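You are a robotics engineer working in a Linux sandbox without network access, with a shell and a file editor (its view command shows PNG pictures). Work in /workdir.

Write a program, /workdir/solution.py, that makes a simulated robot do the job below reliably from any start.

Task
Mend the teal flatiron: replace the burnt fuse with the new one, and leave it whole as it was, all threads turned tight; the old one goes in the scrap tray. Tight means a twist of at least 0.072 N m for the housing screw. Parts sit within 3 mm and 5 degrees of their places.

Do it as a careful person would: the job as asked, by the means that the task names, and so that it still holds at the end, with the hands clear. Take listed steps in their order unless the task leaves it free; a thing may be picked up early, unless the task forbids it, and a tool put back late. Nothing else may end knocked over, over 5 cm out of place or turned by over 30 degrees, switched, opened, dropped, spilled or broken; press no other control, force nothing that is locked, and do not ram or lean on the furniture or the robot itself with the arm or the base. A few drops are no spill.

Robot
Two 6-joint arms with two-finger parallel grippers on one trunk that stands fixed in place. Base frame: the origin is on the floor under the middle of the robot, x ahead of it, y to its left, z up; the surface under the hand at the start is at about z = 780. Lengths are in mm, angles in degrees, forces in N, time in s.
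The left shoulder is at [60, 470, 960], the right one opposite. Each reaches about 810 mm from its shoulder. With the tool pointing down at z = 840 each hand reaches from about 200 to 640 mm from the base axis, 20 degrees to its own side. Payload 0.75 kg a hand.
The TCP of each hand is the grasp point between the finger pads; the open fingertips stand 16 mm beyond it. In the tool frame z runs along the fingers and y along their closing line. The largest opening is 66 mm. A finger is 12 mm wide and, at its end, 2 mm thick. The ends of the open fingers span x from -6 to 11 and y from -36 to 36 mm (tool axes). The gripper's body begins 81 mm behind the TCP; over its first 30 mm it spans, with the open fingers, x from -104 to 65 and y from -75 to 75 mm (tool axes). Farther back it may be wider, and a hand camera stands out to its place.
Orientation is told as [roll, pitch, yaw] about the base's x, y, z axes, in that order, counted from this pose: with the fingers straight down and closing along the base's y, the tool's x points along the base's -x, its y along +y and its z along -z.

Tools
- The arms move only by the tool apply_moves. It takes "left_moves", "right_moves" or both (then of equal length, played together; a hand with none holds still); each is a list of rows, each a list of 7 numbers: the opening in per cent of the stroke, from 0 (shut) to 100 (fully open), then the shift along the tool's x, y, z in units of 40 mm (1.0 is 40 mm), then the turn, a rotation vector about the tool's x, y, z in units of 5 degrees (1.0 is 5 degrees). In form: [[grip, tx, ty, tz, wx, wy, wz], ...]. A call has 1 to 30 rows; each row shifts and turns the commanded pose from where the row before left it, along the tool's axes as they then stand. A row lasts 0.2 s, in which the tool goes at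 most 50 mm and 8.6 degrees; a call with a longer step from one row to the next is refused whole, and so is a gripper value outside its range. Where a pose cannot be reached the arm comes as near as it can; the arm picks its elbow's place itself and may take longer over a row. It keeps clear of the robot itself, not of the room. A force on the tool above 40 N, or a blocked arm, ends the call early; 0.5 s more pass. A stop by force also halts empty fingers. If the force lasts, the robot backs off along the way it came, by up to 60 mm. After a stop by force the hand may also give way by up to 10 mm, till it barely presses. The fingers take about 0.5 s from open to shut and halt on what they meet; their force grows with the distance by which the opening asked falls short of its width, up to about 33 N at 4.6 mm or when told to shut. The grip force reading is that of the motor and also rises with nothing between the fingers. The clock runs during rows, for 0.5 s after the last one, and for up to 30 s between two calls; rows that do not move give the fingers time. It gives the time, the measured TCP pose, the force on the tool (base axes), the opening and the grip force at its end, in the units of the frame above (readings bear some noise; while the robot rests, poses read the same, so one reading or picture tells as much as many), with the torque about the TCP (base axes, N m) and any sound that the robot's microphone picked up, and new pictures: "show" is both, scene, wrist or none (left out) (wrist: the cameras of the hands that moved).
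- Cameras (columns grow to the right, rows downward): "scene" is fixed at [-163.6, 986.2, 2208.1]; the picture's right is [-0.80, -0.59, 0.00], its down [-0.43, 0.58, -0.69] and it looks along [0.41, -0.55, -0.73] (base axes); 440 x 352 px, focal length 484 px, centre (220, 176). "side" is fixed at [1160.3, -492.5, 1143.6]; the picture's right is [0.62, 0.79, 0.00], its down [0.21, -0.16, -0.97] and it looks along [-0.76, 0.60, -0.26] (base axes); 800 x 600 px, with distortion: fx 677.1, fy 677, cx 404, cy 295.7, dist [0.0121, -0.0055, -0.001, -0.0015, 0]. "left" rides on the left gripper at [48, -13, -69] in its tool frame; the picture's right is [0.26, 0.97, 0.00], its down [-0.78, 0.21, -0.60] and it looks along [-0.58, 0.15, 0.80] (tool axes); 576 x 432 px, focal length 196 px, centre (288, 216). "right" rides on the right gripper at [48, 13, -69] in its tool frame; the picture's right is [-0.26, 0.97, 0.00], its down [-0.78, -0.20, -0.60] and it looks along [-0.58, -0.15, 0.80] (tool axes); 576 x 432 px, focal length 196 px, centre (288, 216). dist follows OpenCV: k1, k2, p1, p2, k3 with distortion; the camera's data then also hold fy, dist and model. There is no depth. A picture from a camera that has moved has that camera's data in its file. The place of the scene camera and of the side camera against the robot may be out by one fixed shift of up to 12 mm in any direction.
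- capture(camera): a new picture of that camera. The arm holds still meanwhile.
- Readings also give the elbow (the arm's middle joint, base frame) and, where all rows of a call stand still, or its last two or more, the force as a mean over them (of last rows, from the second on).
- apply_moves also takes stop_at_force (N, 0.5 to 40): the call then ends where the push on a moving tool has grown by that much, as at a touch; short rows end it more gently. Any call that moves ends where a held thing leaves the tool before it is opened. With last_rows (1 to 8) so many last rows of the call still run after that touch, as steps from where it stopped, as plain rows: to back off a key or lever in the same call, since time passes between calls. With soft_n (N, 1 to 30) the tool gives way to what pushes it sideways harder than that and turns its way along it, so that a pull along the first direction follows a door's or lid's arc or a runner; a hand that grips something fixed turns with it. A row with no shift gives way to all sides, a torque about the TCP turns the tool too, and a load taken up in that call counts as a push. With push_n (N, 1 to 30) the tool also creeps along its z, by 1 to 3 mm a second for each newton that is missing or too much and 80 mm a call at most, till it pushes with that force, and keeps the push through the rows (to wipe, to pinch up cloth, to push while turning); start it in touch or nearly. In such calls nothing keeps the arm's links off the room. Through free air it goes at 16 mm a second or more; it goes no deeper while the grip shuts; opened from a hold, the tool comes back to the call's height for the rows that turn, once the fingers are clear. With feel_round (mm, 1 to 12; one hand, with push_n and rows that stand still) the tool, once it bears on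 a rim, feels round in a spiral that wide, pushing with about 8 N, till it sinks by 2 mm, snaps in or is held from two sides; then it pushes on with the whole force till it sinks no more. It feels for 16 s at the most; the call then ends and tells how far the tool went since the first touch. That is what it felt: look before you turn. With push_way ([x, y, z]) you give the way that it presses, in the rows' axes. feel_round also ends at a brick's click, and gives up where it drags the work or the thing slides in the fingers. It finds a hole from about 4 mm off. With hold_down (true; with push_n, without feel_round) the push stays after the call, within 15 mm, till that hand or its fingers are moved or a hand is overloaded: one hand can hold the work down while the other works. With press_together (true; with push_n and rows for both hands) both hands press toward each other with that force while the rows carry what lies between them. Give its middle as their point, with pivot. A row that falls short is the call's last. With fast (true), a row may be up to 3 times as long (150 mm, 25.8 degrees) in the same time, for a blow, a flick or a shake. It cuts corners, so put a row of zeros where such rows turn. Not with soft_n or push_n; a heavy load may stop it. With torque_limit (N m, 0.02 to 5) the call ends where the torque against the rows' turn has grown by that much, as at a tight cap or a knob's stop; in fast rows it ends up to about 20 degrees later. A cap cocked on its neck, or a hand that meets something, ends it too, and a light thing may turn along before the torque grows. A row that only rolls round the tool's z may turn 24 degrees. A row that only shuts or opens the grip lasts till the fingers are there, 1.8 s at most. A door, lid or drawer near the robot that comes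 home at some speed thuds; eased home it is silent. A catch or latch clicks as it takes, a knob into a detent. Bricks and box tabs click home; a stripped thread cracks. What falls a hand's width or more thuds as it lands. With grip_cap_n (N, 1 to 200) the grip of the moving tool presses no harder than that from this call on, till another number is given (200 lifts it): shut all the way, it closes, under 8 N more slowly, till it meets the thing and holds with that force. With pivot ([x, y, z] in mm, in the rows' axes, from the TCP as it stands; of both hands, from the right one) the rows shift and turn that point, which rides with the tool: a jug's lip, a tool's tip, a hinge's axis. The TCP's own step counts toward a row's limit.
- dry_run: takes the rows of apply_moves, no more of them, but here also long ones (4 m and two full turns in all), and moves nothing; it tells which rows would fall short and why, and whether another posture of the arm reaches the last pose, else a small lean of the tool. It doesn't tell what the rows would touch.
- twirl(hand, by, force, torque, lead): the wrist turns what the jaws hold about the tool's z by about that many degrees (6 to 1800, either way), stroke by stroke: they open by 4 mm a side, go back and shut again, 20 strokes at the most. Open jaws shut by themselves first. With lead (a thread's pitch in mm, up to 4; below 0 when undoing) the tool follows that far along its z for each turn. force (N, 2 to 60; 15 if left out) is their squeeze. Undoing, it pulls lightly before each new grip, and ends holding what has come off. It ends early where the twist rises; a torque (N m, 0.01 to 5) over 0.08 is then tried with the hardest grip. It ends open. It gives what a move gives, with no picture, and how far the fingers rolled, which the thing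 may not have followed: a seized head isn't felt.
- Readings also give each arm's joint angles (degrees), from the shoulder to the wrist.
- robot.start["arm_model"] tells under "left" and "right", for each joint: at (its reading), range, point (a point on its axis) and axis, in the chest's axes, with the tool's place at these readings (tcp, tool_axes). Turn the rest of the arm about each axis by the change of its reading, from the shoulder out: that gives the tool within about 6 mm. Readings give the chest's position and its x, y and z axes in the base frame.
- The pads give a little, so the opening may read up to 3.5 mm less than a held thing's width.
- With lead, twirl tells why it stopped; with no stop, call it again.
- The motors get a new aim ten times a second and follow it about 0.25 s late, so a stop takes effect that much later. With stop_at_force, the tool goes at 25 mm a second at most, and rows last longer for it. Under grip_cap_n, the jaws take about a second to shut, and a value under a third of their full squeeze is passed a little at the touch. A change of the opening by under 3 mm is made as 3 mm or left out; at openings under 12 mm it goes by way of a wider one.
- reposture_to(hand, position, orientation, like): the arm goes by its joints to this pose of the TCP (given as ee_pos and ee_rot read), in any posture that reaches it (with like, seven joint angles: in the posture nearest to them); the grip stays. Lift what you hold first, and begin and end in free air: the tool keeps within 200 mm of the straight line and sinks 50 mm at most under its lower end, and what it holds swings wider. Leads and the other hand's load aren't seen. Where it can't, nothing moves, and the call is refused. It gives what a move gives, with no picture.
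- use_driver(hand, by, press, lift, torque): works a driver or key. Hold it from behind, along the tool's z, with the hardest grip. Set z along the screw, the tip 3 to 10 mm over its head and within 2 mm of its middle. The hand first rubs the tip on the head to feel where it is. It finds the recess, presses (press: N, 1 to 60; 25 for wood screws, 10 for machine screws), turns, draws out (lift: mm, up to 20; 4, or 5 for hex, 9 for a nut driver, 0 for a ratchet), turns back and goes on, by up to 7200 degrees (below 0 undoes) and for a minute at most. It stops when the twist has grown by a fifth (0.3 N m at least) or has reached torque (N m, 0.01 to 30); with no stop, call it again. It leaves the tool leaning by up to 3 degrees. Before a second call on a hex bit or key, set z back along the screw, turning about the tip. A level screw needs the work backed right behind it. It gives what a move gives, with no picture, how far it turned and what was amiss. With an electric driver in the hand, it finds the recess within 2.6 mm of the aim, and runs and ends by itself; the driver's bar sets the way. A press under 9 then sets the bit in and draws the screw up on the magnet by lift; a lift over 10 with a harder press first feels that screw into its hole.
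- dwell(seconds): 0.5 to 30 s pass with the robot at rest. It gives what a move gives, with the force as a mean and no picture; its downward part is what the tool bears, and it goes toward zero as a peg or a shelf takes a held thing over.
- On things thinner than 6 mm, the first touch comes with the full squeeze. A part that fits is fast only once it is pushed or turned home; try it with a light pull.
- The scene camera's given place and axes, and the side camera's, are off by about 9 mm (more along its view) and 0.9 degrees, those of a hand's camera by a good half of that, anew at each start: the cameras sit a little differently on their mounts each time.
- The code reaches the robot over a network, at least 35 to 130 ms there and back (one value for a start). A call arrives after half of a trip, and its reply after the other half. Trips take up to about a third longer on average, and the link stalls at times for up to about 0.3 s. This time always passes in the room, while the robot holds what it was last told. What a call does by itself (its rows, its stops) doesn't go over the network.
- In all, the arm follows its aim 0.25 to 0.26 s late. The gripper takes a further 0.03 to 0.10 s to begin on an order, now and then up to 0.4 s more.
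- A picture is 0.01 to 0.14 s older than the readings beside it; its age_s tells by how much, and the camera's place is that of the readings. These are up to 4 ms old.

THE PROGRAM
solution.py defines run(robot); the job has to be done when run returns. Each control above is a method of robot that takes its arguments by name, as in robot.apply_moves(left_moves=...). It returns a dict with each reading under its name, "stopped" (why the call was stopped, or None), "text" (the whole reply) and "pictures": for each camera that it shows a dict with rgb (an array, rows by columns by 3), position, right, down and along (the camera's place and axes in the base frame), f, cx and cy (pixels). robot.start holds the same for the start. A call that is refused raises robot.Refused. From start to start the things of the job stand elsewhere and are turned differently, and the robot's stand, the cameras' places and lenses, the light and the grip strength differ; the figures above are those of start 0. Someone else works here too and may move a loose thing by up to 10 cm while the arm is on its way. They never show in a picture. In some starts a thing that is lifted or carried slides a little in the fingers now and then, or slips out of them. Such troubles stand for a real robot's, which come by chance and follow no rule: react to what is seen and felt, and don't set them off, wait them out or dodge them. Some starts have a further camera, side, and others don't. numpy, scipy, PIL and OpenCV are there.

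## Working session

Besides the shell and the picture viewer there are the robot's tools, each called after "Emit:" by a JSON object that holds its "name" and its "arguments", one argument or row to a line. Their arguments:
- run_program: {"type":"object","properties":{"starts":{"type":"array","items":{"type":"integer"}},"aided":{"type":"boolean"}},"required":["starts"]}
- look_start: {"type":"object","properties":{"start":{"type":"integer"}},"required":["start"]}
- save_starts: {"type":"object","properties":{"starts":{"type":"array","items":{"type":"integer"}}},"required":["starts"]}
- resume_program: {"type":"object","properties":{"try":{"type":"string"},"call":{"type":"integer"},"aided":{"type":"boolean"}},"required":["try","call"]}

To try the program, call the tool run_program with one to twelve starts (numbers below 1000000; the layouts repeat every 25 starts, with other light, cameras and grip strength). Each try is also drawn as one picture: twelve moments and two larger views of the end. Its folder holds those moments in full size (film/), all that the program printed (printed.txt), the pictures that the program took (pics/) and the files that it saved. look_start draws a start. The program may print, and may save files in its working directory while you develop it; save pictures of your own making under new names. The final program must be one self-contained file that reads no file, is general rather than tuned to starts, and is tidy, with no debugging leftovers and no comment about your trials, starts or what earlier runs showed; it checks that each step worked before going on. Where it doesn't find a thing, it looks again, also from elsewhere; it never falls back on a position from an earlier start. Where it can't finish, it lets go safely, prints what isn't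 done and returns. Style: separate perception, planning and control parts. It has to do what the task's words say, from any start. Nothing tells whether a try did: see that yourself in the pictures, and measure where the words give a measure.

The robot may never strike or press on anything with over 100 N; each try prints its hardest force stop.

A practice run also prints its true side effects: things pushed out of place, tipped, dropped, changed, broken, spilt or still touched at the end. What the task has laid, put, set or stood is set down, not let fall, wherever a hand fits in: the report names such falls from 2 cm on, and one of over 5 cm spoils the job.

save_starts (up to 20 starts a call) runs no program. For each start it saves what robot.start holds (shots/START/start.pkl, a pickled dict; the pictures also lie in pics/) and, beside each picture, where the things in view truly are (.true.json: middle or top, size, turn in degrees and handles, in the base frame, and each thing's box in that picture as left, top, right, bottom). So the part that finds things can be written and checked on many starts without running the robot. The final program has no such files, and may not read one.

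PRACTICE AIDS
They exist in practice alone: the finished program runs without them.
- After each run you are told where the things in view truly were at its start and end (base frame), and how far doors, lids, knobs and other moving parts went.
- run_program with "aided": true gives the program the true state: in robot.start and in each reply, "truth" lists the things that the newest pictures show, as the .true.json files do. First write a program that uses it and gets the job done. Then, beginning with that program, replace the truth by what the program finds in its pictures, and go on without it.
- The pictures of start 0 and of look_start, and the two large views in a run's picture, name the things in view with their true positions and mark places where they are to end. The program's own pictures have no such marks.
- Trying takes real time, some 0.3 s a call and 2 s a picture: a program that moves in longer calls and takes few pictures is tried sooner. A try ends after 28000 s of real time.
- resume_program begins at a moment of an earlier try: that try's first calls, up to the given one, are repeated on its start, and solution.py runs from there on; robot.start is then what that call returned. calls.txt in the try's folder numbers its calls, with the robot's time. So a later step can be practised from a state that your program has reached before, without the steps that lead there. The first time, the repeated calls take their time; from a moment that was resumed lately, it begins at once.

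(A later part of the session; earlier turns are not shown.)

```bash
cd /workdir; cat src/f_job.py
```

```text
class Job:
    """The steps of the repair."""

    TRIES = 8
    THREAD, PITCH = 6.15, 0.8
    STROKE_OPENING, LIGHT_GRIP, CRADLE_OPENING, WIDE_OPENING = 13.5, 5.5, 18.0, 30.0
    HEAVY, PINCH = 7.3, 2.0

    def __init__(self, robot):
        self.arms = [Arm(robot, side) for side in ("left", "right")]
        self.parts = iron_parts()
        whole = [SOLEPLATE, BURNT_FUSE, SKIRT, TANK, HOUSING, *HEADS.values(), NEEDLE, HEEL]
        self.bench = Bench(Thing(whole, frame((430, 60, 790)), "iron"))
        self.iron, self.tray = self.bench.iron, Thing([TRAY], np.eye(4), "scrap tray")
        self.planner = Planner(self.bench, self.arms)
        self.at_work = list(self.arms)
        self.held = self.grip = self.helper = self.fallen = None
        self.parked, self.side_views = [], {}
        self.out = dict.fromkeys(SCREWS, 0.0)

    def steps(self):
        heel, housing, tank, skirt, old, new, needle = self.parts.values()
        return [
            ("find the iron, the new fuse and the scrap tray", self.survey),
            ("take the heel rest off", lambda: self.take_off(heel, [housing, tank, skirt])),
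            ("free the needle", lambda: self.free_needle(needle)),
            ("undo the nose screw", lambda: self.undo("nose")),
            ("undo the rear screw", lambda: self.undo("rear")),
            ("take the housing off", lambda: self.open_up(housing, [tank, skirt])),
            ("take the tank off", lambda: self.take_off(tank, [skirt])),
            ("take the skirt off", lambda: self.take_off(skirt, [])),
            ("put the burnt fuse in the scrap tray", lambda: self.scrap(old)),
            ("fit the new fuse", lambda: self.put_on(new)),
            ("put the skirt on", lambda: self.put_on(skirt)),
            ("put the tank on", lambda: self.put_on(tank)),
            ("put the housing on", lambda: self.put_on(housing)),
            ("turn the nose screw tight", lambda: self.do_up("nose")),
            ("turn the rear screw tight", lambda: self.do_up("rear")),
            ("push the needle home", lambda: self.seat_needle(needle)),
            ("put the heel rest on", lambda: self.put_on(heel))]

    def run(self):
        steps = self.steps()
        try:
            while steps:
                self.attempt(steps[0][1])
                steps.pop(0)
        except (Stuck, self.arms[0].robot.Refused) as trouble:
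            print("Stopped:", trouble)
            print("Not done:", "; ".join(name for name, _ in steps))
        try:
            self.let_go()
            self.use(None)
        except (Mishap, Stuck) as trouble:
            print("The hands are not at rest:", trouble)

    def attempt(self, step):
        for tries_left in range(self.TRIES)[::-1]:
            try:
                self.let_go()
                self.recover()
                return step()
            except Mishap as mishap:
                if not tries_left:
                    raise Stuck(mishap)

    # Moving

    def use(self, arm):
        """Sends the other arm to rest, unless it holds the iron."""
        for other in [other for other in self.at_work if other not in (arm, self.helper)]:
            self.travel(other, rest_pose(other))
            self.at_work.remove(other)
        if arm and arm not in self.at_work:
            self.at_work.append(arm)

    def travel(self, arm, goal):
        carrying = self.held and self.grip.arm is arm
        path = self.planner.route(arm, goal, *((self.held, self.grip.pose) if carrying else ()))
        if path is None:
            raise Mishap("no clear way for the %s hand" % arm.side)
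        self.check(arm, arm.follow(path))
        arm.resync()

    def check(self, arm, stopped=None):
        """Makes sure that a move went through and that what is carried is still there."""
        if self.held and self.grip.arm is arm:
            self.held.pose = arm.pose @ inverse(self.grip.pose)
            if arm.gap < self.grip.hold.width - 4:
                self.lost()
        if stopped:
            arm.resync()
            raise Mishap(stopped)

    def lost(self):
        part, arm = self.held, self.grip.arm
        self.held, self.fallen = None, part
        self.back_off(arm)
        raise Mishap("the %s slipped from the fingers" % part.name)

    def back_off(self, arm, height=45):
        arm.resync()
        self.check(arm, arm.line(within_reach(arm, raised(arm.pose, height)), 12))

    # Looking

    def look(self, arm, pose=None):
        if pose is not None:
            self.use(arm)
            self.travel(arm, pose)
        view = arm.view()
        arm.gains = arm.gains * view.balance(self.bench.board, self.bench.others())
        return view

    def chart(self, arm, pose):
        """Looks from a pose with the hand wide open, and notes where the board is bare."""
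        arm.opening = arm.STROKE
        view = self.look(arm, pose)
        self.bench.map.update(view, self.bench.others())
        return view

    def overviews(self, points):
        """Views from above of one point after another."""
        for point, turned in points:
            for arm in self.planner.nearest_first(point):
                pose = self.planner.overview(arm, point, turned=turned)
                if pose is not None:
                    yield self.chart(arm, pose)
                    break

    def search(self, thing, near, spread=70.0):
        """Looks for a thing round a place, and then farther and farther from it."""
        def wanted(places):
            return 1 / (1 + (np.linalg.norm(places - near, axis=1) / spread) ** 4)

        for arm, pose, point in itertools.islice(self.planner.lookouts(wanted, 170, self.at_work), 12):
            view = self.chart(arm, pose)
            guess = thing.at(self.bench.laid(thing, point, 0))
            found = candidates([view], guess, self.bench.board, self.bench.others(thing), 170, thing.headings)
            for score, pose in found[:2]:
                if score > max(0.35, 0.8 * found[0][0]) and self.inspect(thing, pose):
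                    return
        raise Stuck("the %s is nowhere to be seen" % thing.name)

    def inspect(self, thing, pose):
        """Looks from close by whether a thing lies about at a pose."""
        known, thing.pose = thing.pose, pose
        for arm, pose in self.planner.close_ups(thing, self.at_work)[:1]:
            if self.bench.seek(thing, [self.look(arm, pose)], 25, thing.headings):
                return True
        thing.pose = known
        return False

    def locate(self, thing, arm, tool, opening):
        """Looks at a thing from over the pose at which the hand is to work on it."""
        before, arm.opening = thing.pose, opening
        pose = self.planner.vantage(arm, thing, tool, opening)
        if pose is None:
            raise Mishap("no place to look from")
        view = self.look(arm, pose)
        if not (self.bench.confirm(thing, [view]) or self.bench.seek(thing, [view], 40, range(-24, 25, 8))):
            if thing in self.parts.values():
                self.fallen = thing
            else:
                self.search(thing, thing.place)
            raise Mishap("the %s is not where it had been" % thing.name)
        if np.linalg.norm(thing.place - apply(before, thing.middle)) > 9 or abs(offset(before, thing.pose)[5]) > 7:
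            raise Mishap("the %s has moved" % thing.name)

    def recover(self):
        """Finds a part that has slipped or been moved. It may be back in its seat, or lie askew."""
        part, iron = self.fallen, self.iron
        if part is None:
            return
        board = self.bench.board.pose[2, 3]
        foot = np.clip(part.pose[2, 3] + part.foot, board, board + POST_TOP)
        part.pose = self.bench.laid(part, part.place, heading(part.pose), foot)
        views = [self.chart(arm, pose) for arm, pose in self.planner.close_ups(part, self.at_work, 160)[:3]]
        seats = part.seats(iron.pose)
        if not self.bench.seek_fallen(part, views, seats):
            part.pose, part.askew = self.bench.laid(part, part.place, heading(part.pose)), False
            self.search(part, part.place)
        self.fallen = None
        self.parked = [other for other in self.parked if other is not part]
        gaps = [np.abs(offset(part.pose, seat)) for seat in seats]
        if not part.snap and any((gap < (9, 9, 3, 2, 2, 5)).all() for gap in gaps):
            self.count_as_seated(part)
        self.bench.confirm(iron, views)

    def survey(self):
        for arm in self.arms:
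            arm.resync()
        self.find_iron()
        views = [view for arm in self.at_work + [arm for arm in self.arms if arm not in self.at_work]
                 for view in self.calibrate(arm)]
        for view in views:
            self.bench.map.update(view, [self.iron])
        self.bench.loose = []
        for thing in (self.tray, self.parts["new fuse"]):
            self.search(thing, apply(self.bench.board.pose, (-200, -50, 0)), 170)
            self.bench.loose.append(thing)

    def find_iron(self):
        for x, y in ((430, 90), (430, -90), (450, 300), (450, -300), (560, 120), (560, -120), (300, 0)):
            point = np.array([x, y, 800.0])
            arm = self.planner.nearest_first(point)[0]
            self.use(arm)
            self.iron.pose = self.bench.board.pose = frame((x, y, 790))
            for radius in (220, 70):
                pose = within_reach(arm, aimed(point, 270, 22, bearing(arm, point)))
                self.check(arm, arm.line(pose, 30))
                view = arm.view()
                view.balance(self.bench.board, [self.iron])
                if not self.bench.seek(self.iron, [view], radius, spread=Bench.UNSURE, reaches=Bench.FAR):
                    break
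                point = self.iron.place * (1, 1, 0) + (0, 0, 800)
                self.iron.pose = self.bench.laid(self.iron, point, heading(self.iron.pose))
            else:
                self.bench.board.pose = self.iron.pose
                return
        raise Stuck("the iron is nowhere to be seen")

    def calibrate(self, arm):
        """Learns an arm's errors from views of the iron, the board and its own fingers."""
        first = not any(other.calibration.values.any() for other in self.arms)
        board, iron, views, found = self.bench.board, self.iron, [], []
        free = (15, 15, 8, 0.01, 0.01, 4) if first else (0.01,) * 6
        for k, pose in enumerate(self.planner.calibration_poses(arm, 8)):
            arm.opening = (66.0, 36.0, 66.0, 16.0)[k % 4]
            view, known = self.look(arm, pose), iron.pose
            if self.bench.seek(iron, [view], 50, (-6, 0, 6), Bench.UNSURE, Bench.FAR):
                views.append(view)
                found += self.bench.sighting(iron, [view], Bench.UNSURE, reaches=(3, 2)).outlines
                iron.pose = known
                calibrate(arm.calibration, [found], [], [iron], [free], 30)
                calibrate(arm.calibration, [found], [], [iron], [free], 3)
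                board.pose = iron.pose if first else board.pose
        if len(views) < 5:
            raise Mishap("too few views of the iron")
        for reach, finger_reach in ((8, 14), (6, 10), (4, 6), (3, 4), (2, 3), (2, 2)):
            outlines = [[Outline(view, thing, [other] + view.fingers).search(reach) for view in views]
                        for thing, other in ((iron, board), (board, iron))]
            fingers = [(Outline(view, view.fingers[k], [view.fingers[1 - k]]).search(finger_reach), k)
                       for view in views for k in (0, 1)]
            calibrate(arm.calibration, outlines, fingers, [iron, board], [free, free], 0.5 * finger_reach)
            if first:
                board.pose = raised(board.pose, iron.pose[2, 3] - board.pose[2, 3])
        if self.bench.sighting(iron, views, (0.01,) * 6, reaches=(2,)).quality < 0.6:
            raise Mishap("the views of the iron do not agree")
        arm.doubt = 0.0
        return views

    # Taking and putting

    def pick(self, part, grip):
        """Grips a part where it lies or sits and lifts it clear."""
        if part in self.bench.loose:
            self.close_on(part, grip)
            height = self.planner.way_up(part)[-1, 2]
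            self.held, self.grip, part.askew = part, grip, False
            return self.back_off(grip.arm, height)
        with self.steadied(grip):
            self.close_on(self.iron, grip)
            self.draw_out(part, grip)

    @contextlib.contextmanager
    def steadied(self, grip):
        """Has the other hand hold the iron down meanwhile, if the grip calls for it."""
        if grip.helper is None:
            yield
            return
        arm, tool = grip.helper
        self.locate(self.iron, arm, self.iron.pose @ tool, 20)
        tool, arm.opening = self.iron.pose @ tool, 0.0
        try:
            self.check(arm, arm.line(raised(tool, 30)))
            self.check(arm, arm.line(raised(tool, 10), 6))
            height, bears = arm.sink(tool, beyond=7, step=4, bearing=8, free=0.0)
            if not bears or abs(height) > 5:
                raise Mishap("the %s hand does not get to hold the iron" % arm.side)
            self.helper, self.bench.hands = arm, [Thing([OTHER_HAND], arm.pose)]
            yield
        finally:
            self.helper, self.bench.hands = None, []
            self.back_off(arm)
            self.use(grip.arm)

    def draw_out(self, part, grip):
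        """Lifts a gripped part out of the iron; puts it back if the iron hangs on it."""
        arm, start = grip.arm, grip.arm.pose
        part.pose = self.iron.pose
        self.iron.shapes = [shape for shape in self.iron.shapes if shape not in part.shapes]
        self.bench.loose.append(part)
        self.held, self.grip = part, grip
        if HOUSING in part.shapes:
            arm.rise(start, 10)
        stopped = arm.line(raised(start, 20), 3)
        caught = part.latched = part.latched and not arm.popped
        self.check(arm, stopped)
        if HOUSING in part.shapes:
            self.weigh_up()
            caught = np.linalg.norm(offset(grip.pose, self.grip.pose)[3:]) > 4
        for shift in self.planner.way_out(part):
            if not caught and arm.force[2] > -self.HEAVY:
                self.check(arm, arm.line(shifted(start, shift), 5))
        if caught or arm.force[2] < -self.HEAVY:
            arm.sink(start, step=5, free=0.0)
            self.leave_in_seat()
            raise Caught("the %s does not come free" % part.name)

    def leave_in_seat(self):
        part = self.held
        self.release()
        self.count_as_seated(part)

    def count_as_seated(self, part):
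        part.askew = False
        self.bench.loose.remove(part)
        self.iron.shapes += part.shapes

    def recheck(self, arm, thing):
        if not self.bench.confirm(thing, [self.look(arm)], Bench.CLOSE):
            self.back_off(arm, 25)
            raise Mishap("the %s is not where it was" % thing.name)

    def close_on(self, thing, grip):
        arm, hold = grip.arm, grip.hold
< truncated lines 330-488 >
... > 1) for aside in tries)
                   for gate in part.gates):
                return
            top = shifted(self.iron.pose @ turned, self.planner.way_out(part)[-1] + (0, 0, 6))
            self.check(arm, arm.line(top @ self.grip.pose, 5))
        raise Mishap("the %s does not go in" % part.name)

    def take_aim(self, turned):
        """Measures the held part and the iron in one view. Returns the tool's pose that seats the part."""
        view = self.weigh_up()
        for scale, reaches in ((1, (8, 5, 3, 2)), (4, (18, 12, 8, 5, 3, 2))):
            spread = np.multiply((1.5, 1.5, 0.5, 0.2, 0.2, 1), (scale, scale, 1, 1, 1, scale))
            seen = self.bench.sighting(self.iron, [view], spread, reaches=reaches)
            if seen.quality > 0.55 and seen.count > 60:
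                self.iron.pose = seen.pose
                break
        if apply(self.grip.pose, TIP_CORNERS)[:, 2].min() < HOLDER_TOP + 0.5:
            self.held.holds = [hold._replace(floor=hold.floor + 0.7) for hold in self.held.holds]
            raise Mishap("the fingertips would meet the holder before the %s is home" % self.held.name)
        return self.tool_for(self.iron.pose @ turned)

    def insert(self, part, gate, turned, aside, watched):
        """Lowers the held part through a gate, and after the last one into its seat. Returns whether it went."""
        arm, housing = self.grip.arm, HOUSING in part.shapes
        tool = shifted(self.take_aim(turned), aside)
        focus = apply(inverse(self.grip.pose), gate.point)
        if arm.pose[2, 3] - tool[2, 3] > gate.height + 9:
            self.check(arm, arm.line(raised(tool, gate.height + 8), 4))
        self.check(arm, arm.thread(raised(tool, gate.height), focus, np.clip(70 / part.size, 0.25, 0.8), gate.through))
        arm.sounds = ""
        if gate is not part.gates[-1]:
            went = not arm.sink(raised(tool, gate.height - 9), focus=focus)[1] and self.needle_enters()
        elif housing and watched and not self.screws_enter():
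            went = False
        else:
            height, bears = arm.sink(tool, beyond=4.0, bearing=6, focus=focus)
            self.check(arm)
            went = height < 3.5 and bears and self.snap_in(arm, part.snap)
        if not went:
            arm.resync()
            if housing:
                arm.rise(tool, gate.height + 2)
            self.check(arm, arm.line(raised(tool, gate.height + 9), 4))
        return went

    def snap_in(self, arm, force):
        """Pushes what is under the hand home, if it takes a push. Returns whether it is home."""
        for more in (0, 6, 12) if force else ():
            if "snap" not in arm.sounds:
                arm.press(force + more)
        return not force or "snap" in arm.sounds

    def watch(self, x):
        """The free hand's view from the side of a spot on the held housing's deck, or None if it gets none."""
        self.check(self.grip.arm)
        other = next(arm for arm in self.arms if arm is not self.grip.arm)
        other.opening = other.STROKE
        if x not in self.side_views:
            self.side_views[x] = self.planner.side_view(other, self.held, self.grip, x)
        pose = self.side_views[x]
        if pose is None:
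            return None
        if np.linalg.norm(offset(other.pose, pose)) > 12:
            path = self.planner.route(other, pose)
            if path is None:
                self.side_views[x] = None
                return None
            self.at_work = list(self.arms)
            self.check(other, other.follow(path))
            other.resync()
        return other.view()

    def needle_enters(self):
        """Whether the needle has gone down with the housing, rather than been left standing on the tank."""
        view = self.watch(NEEDLE_X)
        housing = view and self.bench.seen_beside(self.held, view)
        lift = housing and find_knob(view, housing)
        return lift is None or lift < 4

    def screws_enter(self):
        """Whether both screws have found their posts.

        The housing is lowered just so far that their heads show it. Any lower, a screw that missed would topple
        and wedge in its hole.
        """
        arm, waiting = self.grip.arm, list(SCREWS.values())
        for _ in range(4):
            heights = {}
            for x in waiting:
                view = self.watch(x)
                height, lift = view and self.bench.screw_lift(self.held, view, x) or (0, 0)
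                if lift > 1.3:
                    return False
                if height > 5.8:
                    heights[x] = height
            if not heights:
                break
            waiting = sorted(heights, key=heights.get)
            lowest = apply(inverse(self.grip.pose), (waiting[0], 0, DECK))
            self.check(arm, arm.creep(lowest, heights[waiting[0]] - 5.6))
        return True

    # The needle

    def free_needle(self, needle):
        """Pulls the needle out of its catch and leaves it in the housing."""
        self.any_grip(needle)
        grip = next(self.planner.steadied_first(needle, self.planner.first_grips(needle)))
        arm = grip.arm
        with self.steadied(grip):
            self.close_on(self.iron, grip)
            tool = arm.pose
            self.check(arm, arm.line(raised(tool, 12), 3))
            free = arm.popped or grip.helper is not None and arm.force[2] > -5
            arm.sink(raised(tool, 3 * free), step=5)
            arm.grip(grip.hold.opening)
            self.back_off(arm)
        if not free:
            raise Mishap("the needle does not come free")
        self.iron.shapes = [LOOSE_NEEDLE if shape is NEEDLE else shape for shape in self.iron.shapes]
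        self.parts["housing"].shapes = [HOUSING, LOOSE_NEEDLE]

    def seat_needle(self, needle):
        self.iron.shapes = [NEEDLE if shape is LOOSE_NEEDLE else shape for shape in self.iron.shapes]
        grip = self.any_grip(needle)
        arm = grip.arm
        self.locate(self.iron, arm, self.iron.pose @ grip.pose, 20)
        top = apply(self.iron.pose, (NEEDLE_X, 0, NEEDLE.high[2]))
        tool = frame(top, (self.iron.pose @ grip.pose)[:3, :3]) @ frame((-PAD_X, 0, -TIP_Z))
        arm.opening = 6.0
        self.check(arm, arm.line(raised(tool, 14), 10))
        arm.settle(raised(tool, 14), 0.8, 3)
        arm.sounds = ""
        height, _ = arm.sink(tool, beyond=4.0)
        home = height < 6 and self.snap_in(arm, needle.snap)
        self.back_off(arm)
        if not home:
            raise Mishap("the needle does not snap home")

    # The screws

    def rise(self, end):
        return self.PITCH * np.clip(self.out[end], 0, self.THREAD)

    def at_screw(self, stance, roll=0.0, ahead=0.7):
        return stance_pose(stance, self.iron.pose, roll, self.rise(stance.end), ahead)

    def stand_over(self, end):
        """Brings a hand over a screw, and stands the screw up if it leans in its hole."""
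        stance = self.planner.turning_stance(end)
        if stance is None:
            raise Stuck("the %s screw is out of reach" % end)
        arm = stance.arm
        self.iron.shapes = [shape for shape in self.iron.shapes if shape is not HEADS[end]]
        self.locate(self.iron, arm, self.at_screw(stance), self.WIDE_OPENING)
        self.check(arm, arm.line(raised(self.at_screw(stance), 26), 12))
        for _ in range(7):
            self.check(arm, arm.line(raised(self.at_screw(stance), 16), 6))
            arm.grip(self.WIDE_OPENING, 1)
            leaning = self.sight_screw(stance)
            if leaning is None:
                arm.opening = self.STROKE_OPENING + 2
                return stance
            self.stand_up(stance, leaning)
        self.back_off(arm, 25)
        raise Mishap("the %s screw does not stand in its hole" % end)

    def sight_screw(self, stance):
        """Corrects the iron's pose from a view of a screw. Returns how far its head leans aside, or None."""
        view, loose = self.look(stance.arm), self.out[stance.end] > self.THREAD - 1
        known = self.bench.confirm(self.iron, [view], Bench.CLOSE)
        place = apply(self.iron.pose, (SCREWS[stance.end], 0, DECK + HEAD_MIDDLE + self.rise(stance.end)))
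        for shapes in [[HOUSING, SCREW_HOLES]] * int(loose and known) + [[HOUSING]]:
            shift = find_head(view, Thing(shapes, self.iron.pose), place, np.eye(3)[:2])
            aside = shift is not None and np.linalg.norm(shift) > 2.5
            if aside and loose and known:
                return np.r_[shift, 0]
        if shift is not None and not aside:
            self.iron.pose = shifted(self.iron.pose, (*shift, 0))
        elif not known:
            self.back_off(stance.arm, 25)
            raise Mishap("the %s screw is not where it was" % stance.end)
        return None

    def stand_up(self, stance, leaning):
        """Pinches the head of a loose screw that leans in its hole and leads it over the hole.

        A screw that leans far has its tip on the post's rim. Its head is led on, which levers the tip off the rim.
        """
        arm = stance.arm
        past = -unit(leaning) * np.clip(np.linalg.norm(leaning) - 3.3, 0.8, 4.5)
        tool = self.planner.cradle(stance, [leaning, past], self.CRADLE_OPENING)
        if tool is None:
            self.back_off(arm, 25)
            raise Mishap("the fingers have no room at the %s screw" % stance.end)
        arm.opening = self.CRADLE_OPENING
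        self.travel(arm, raised(shifted(tool, leaning), 14))
        self.ready(stance, shifted(tool, leaning), 3)
        arm.resync()
        tool = raised(tool, arm.pose[2, 3] - tool[2, 3])
        with arm.pinching(self.PINCH):
            arm.glide(shifted(tool, past))
        self.back_off(arm, 16)
        self.travel(arm, raised(self.at_screw(stance), 16))

    def astray(self, arm, tool):
        """Whether the fingers stand too far from a screw's middle for a good grip."""
        error = offset(arm.pose, tool)
        return np.linalg.norm(error[:2]) > 1.7 or np.linalg.norm(error[3:]) > 2.5

    def ready(self, stance, tool, bearing):
        """Brings the open fingers round the screw's head and lets them touch the deck."""
        arm = stance.arm
        for _ in range(4):
            height = arm.pose[2, 3] - tool[2, 3]
            if height > 4 or self.astray(arm, tool):
                over = raised(tool, max(height, 4))
                arm.resync()
                self.check(arm, arm.line(over))
                arm.settle(over, 0.7, 2.5, tries=4)
            height, bears = arm.sink(tool, beyond=6, step=2.5, bearing=bearing, free=0.0)
            if height > 3.3:
                break
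            if bears and not self.astray(arm, tool):
                return
        self.back_off(arm, 25)
        raise Mishap("the fingers do not get round the %s screw" % stance.end)

    def roll_to(self, stance, roll):
        stance.arm.roll(roll - turn_of(inverse(self.at_screw(stance)) @ stance.arm.pose)[2], rest=0)

    def turn_screw(self, stance, goal, hard=False):
        """Strokes until a screw should be so many turns out.

        A free thread is run with a light grip, just off the deck. Hard strokes are short and bear on the deck.
        """
        arm, end, misses = stance.arm, stance.end, 0
        sense = np.sign(self.out[end] - goal)
        swing, ahead, shut = (12 * sense, 2.0, 0.0) if hard else (stance.swing * sense, 0.7, self.LIGHT_GRIP)
        self.roll_to(stance, swing)
        while sense * (self.out[end] - goal) > 0:
            tool = self.at_screw(stance, swing, ahead)
            if hard or misses or self.astray(arm, tool) or arm.pose[2, 3] - tool[2, 3] > 1.3:
                self.ready(stance, tool, 5 if hard else 3)
            if not hard:
                arm.resync()
            for _ in range(1 if hard else 5):
                stopped = arm.strokes(3, 2 * swing, self.STROKE_OPENING, shut)
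                misses = misses + 1 if stopped or not 6.5 < arm.gap < 10 else 0
                self.out[end] -= (not misses) * 6 * swing / 360 * 0.92 * np.cos(np.radians(stance.lean)) ** 2
                if misses or sense * (self.out[end] - goal) <= 0 or self.astray(arm, self.at_screw(stance, swing)):
                    break
            arm.grip(self.STROKE_OPENING, 1)
            if self.sight_screw(stance) is not None or misses > 3:
                self.back_off(arm, 25)
                raise Mishap("the fingers do not get the %s screw" % end)

    def resists(self, stance, sense):
        """Whether a screw holds out against two of three firm turns one way."""
        arm, stops = stance.arm, 0
        self.roll_to(stance, -11 * sense)
        self.ready(stance, self.at_screw(stance, -11 * sense, 2.0), 3)
        for tried in range(1, 4):
            arm.resync()
            arm.grip(0, 3)
            stops += 6.5 < arm.gap < 10 and "torque" in (arm.roll(22 * sense, torque_limit=0.02) or "")
            arm.grip(self.STROKE_OPENING, 1)
            if 2 in (stops, tried - stops):
                break
            self.roll_to(stance, -11 * sense)
        return stops == 2

    def stands_out(self, stance, height):
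        """Feels whether a screw's head reaches to a height over the deck."""
        arm, over = stance.arm, raised(self.at_screw(stance, ahead=2.0), height)
        arm.resync()
        self.check(arm, arm.line(over))
        arm.settle(over, 0.8, 0.6)
        arm.grip(self.LIGHT_GRIP, 3)
        there = arm.gap > 6.5
        arm.grip(self.STROKE_OPENING)
        return there

    def undo(self, end):
        free = self.THREAD + 1.2
        if self.out[end] >= free:
            return
        stance = self.stand_over(end)
        for _ in range(4 if self.out[end] < 1 else 0):
            self.turn_screw(stance, self.out[end] + 0.25, hard=True)
            if not self.resists(stance, -1):
                break
            self.out[end] = 0.0
        self.turn_screw(stance, free)
        out = self.stands_out(stance, 5.5)
        self.back_off(stance.arm, 25)
        if not out:
            self.out[end] = 0.0
            raise Mishap("the %s screw has not come out" % end)

    def do_up(self, end):
        self.out[end] = np.clip(self.out[end], 0, self.THREAD)
        stance = self.stand_over(end)
        for goal in -0.3 - 0.7 * np.arange(6):
            self.turn_screw(stance, goal)
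            if self.resists(stance, 1):
                break
        self.turn_screw(stance, self.out[end] - 0.9, hard=True)
        tight = self.resists(stance, 1)
        out = self.stands_out(stance, 4.5)
        self.back_off(stance.arm, 25)
        if out or not tight:
            self.out[end] = self.THREAD * out
            raise Mishap("the %s screw has not gone tight" % end)
        self.iron.shapes.append(HEADS[end])


def spiral(count):
    """Small shifts to try, the nearest first."""
    return [np.sqrt(k) * np.array([np.cos(2.4 * k), np.sin(2.4 * k), 0]) for k in range(count)]


def run(robot):
    Job(robot).run()
```

```bash
cd /workdir; sed -n 326,492p src/f_job.py
```

```text
            raise Mishap("the %s is not where it was" % thing.name)

    def close_on(self, thing, grip):
        arm, hold = grip.arm, grip.hold
        arm.sounds = ""
        self.locate(thing, arm, thing.pose @ grip.pose, hold.opening)
        up = thing.pose[:3, 2] if thing.askew else UP
        self.check(arm, arm.line(shifted(thing.pose @ grip.pose, 30 * up)))
        self.check(arm, arm.line(shifted(thing.pose @ grip.pose, 18 * up), 6))
        self.recheck(arm, thing)
        tool = thing.pose @ grip.pose
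        arm.settle(shifted(tool, 18 * up), 0.7, 3)
        height, _ = arm.sink(tool, step=6, up=up)
        if height < 2.5:
            arm.settle(tool, 0.5, 0.8 if hold.floor else 1.2, tries=4)
            arm.grip(0, 3)
            if abs(arm.gap - hold.width) < 2.5:
                return
            arm.grip(hold.opening)
        self.back_off(arm)
        raise Mishap("the fingers did not get hold")

    def weigh_up(self):
        """Measures how the held part lies in the fingers. Returns the view."""
        part, grip = self.held, self.grip
        self.check(grip.arm)
        view = self.look(grip.arm)
        closing = np.abs(grip.pose[:3, 1])
        spread = np.r_[3 - 2.3 * closing, 2 + 4 * closing]
        for scale, reaches in ((1, (8, 5, 3, 2)), (2.5, (20, 14, 9, 5, 3, 2))):
            seen = self.bench.sighting(part, [view], spread * scale, reaches=reaches, pivot=np.array(grip.hold.touch))
            if seen.quality > 0.5:
                part.pose = seen.pose
                self.grip = grip._replace(pose=inverse(seen.pose) @ view.tool)
                break
        return view

    def release(self):
        """Opens the fingers, draws the hand up and leaves the part where the hand had it."""
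        part, grip, arm = self.held, self.grip, self.grip.arm
        self.check(arm)
        self.held = None
        arm.resync()
        arm.grip(grip.hold.opening, 3)
        self.back_off(arm)

    def set_down(self, pose):
        """Stands the held part at a pose on the board or in the tray."""
        part, arm = self.held, self.grip.arm
        self.use(arm)
        self.travel(arm, within_reach(arm, raised(pose, 48) @ self.grip.pose))
        self.weigh_up()
        tool = self.tool_for(pose)
        self.check(arm, arm.line(raised(tool, 16), 8))
        height, _ = arm.sink(tool, beyond=2.0, step=5, bearing=4)
        if height > 7:
            self.back_off(arm)
            raise Mishap("the spot for the %s is taken" % part.name)
        grip = self.grip
        self.release()
        part.pose = pose
        self.locate(part, arm, tool, grip.hold.opening)

    def tool_for(self, pose):
        """The tool's pose that brings the held part to a pose, or to its place if the arm cannot turn it so."""
        tool = pose @ self.grip.pose
        if reachable(self.grip.arm, raised(tool, 15), 604):
            return tool
        touch = np.array(self.grip.hold.touch)
        return pose @ frame(touch) @ frame(rotation=self.grip.rotation) @ frame(-apply(inverse(self.grip.pose), touch))

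    def let_go(self):
        """Stands what the hand still holds on the nearest free spot."""
        if self.held:
            part, grip = self.held, self.grip
            self.back_off(grip.arm, 20)
            spots = self.planner.spots(part, self.bench.others(part))
            for pose in sorted(spots, key=lambda spot: np.linalg.norm(offset(part.pose, spot))):
                if self.planner.can_hold(grip, part, pose, self.planner.LIFT, self.planner.obstacles(part)):
                    return self.set_down(pose)
            raise Stuck("no room to set the %s down" % part.name)

    def take_off(self, part, next_parts):
        if part in self.parked:
            grip = self.any_grip(part)
            return self.locate(part, grip.arm, part.pose @ grip.pose, grip.hold.opening)
        later = [self.parts["burnt fuse"], self.parts["new fuse"]]
        move = self.planner.parking([part] + next_parts, later)
        if move:
            list(self.overviews([(apply(move.pose, part.middle), 0)]))
            move = self.planner.parking([part] + next_parts, later)
        if not move:
            list(self.overviews([(apply(self.bench.board.pose, (x, -60, 0)), 0) for x in (-250, 0, 250)]))
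            raise Mishap("no room for the " + part.name)
        self.pick(part, move.grip)
        self.parked.append(part)
        self.set_down(move.pose)

    def open_up(self, housing, next_parts):
        """Takes the housing off. If a screw holds it, or it drops back, both screws are seen to again."""
        for end in () if housing in self.bench.loose else SCREWS:
            self.undo(end)
        try:
            self.take_off(housing, next_parts)
        except Mishap as mishap:
            if self.fallen or isinstance(mishap, Caught):
                self.out = dict.fromkeys(SCREWS, self.THREAD + (1.0 if self.fallen else -0.5))
            raise

    def any_grip(self, part):
        grips = self.planner.first_grips(part)
        if not grips:
            raise Stuck("the %s is out of reach" % part.name)
        return grips[0]

    def bring(self, part, goals, way):
        """Gets a part into a grip that reaches one of its goals, by way of the board if need be."""
        for _ in range(3):
            move, direct = self.planner.carry(part, goals, way)
            if move is None:
                raise Mishap("no grip takes the %s to its place" % part.name)
            self.pick(part, move.grip)
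            if direct:
                return move.pose
            self.set_down(move.pose)
        raise Mishap("the %s does not get within reach" % part.name)

    def scrap(self, fuse):
        for view in self.overviews([(self.tray.place, 0)]):
            if not self.bench.confirm(self.tray, [view], (8, 8, 0.7, 0.3, 0.3, 6)):
                self.search(self.tray, self.tray.place)
        floor = self.tray.pose[2, 3] + TRAY_FLOOR
        goals = [self.bench.laid(fuse, self.tray.place, heading(self.tray.pose) + yaw, floor) for yaw in range(0, 360, 30)]
        self.set_down(self.bring(fuse, goals, self.planner.LIFT))

    def put_on(self, part):
        if part not in self.bench.loose:
            grip = self.any_grip(part)
            return self.locate(self.iron, grip.arm, self.iron.pose @ grip.pose, grip.hold.opening)
        way = self.planner.way_out(part)
        turned = inverse(self.iron.pose) @ self.bring(part, part.seats(self.iron.pose), way)
        arm = self.grip.arm
        self.travel(arm, shifted(self.iron.pose @ turned, way[-1] + (0, 0, 6)) @ self.grip.pose)
        try:
            self.fit(part, turned)
        except Mishap:
            if self.held:
                self.check(arm, arm.line(shifted(self.iron.pose @ turned, way[-1]) @ self.grip.pose, 5))
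                self.let_go()
                self.locate(self.iron, arm, self.iron.pose @ turned @ self.grip.pose, arm.STROKE)
            raise
        tool = arm.pose
        self.leave_in_seat()
        self.locate(self.iron, arm, tool, self.grip.hold.opening)

    def fit(self, part, turned):
        """Takes the held part through its gates and into its seat. It feels round for them, with a new aim from
        above after every few tries. At the very last try, screws that miss their posts are left for later.
        """
        arm, self.side_views = self.grip.arm, {}
        for first in range(0, 16, 4):
            tries = [np.zeros(3)] + spiral(12)[first:first + 4]
            if all(any(self.insert(part, gate, turned, aside * gate.play, len(tries) > 1) for aside in tries)
                   for gate in part.gates):
                return
            top = shifted(self.iron.pose @ turned, self.planner.way_out(part)[-1] + (0, 0, 6))
            self.check(arm, arm.line(top @ self.grip.pose, 5))
```

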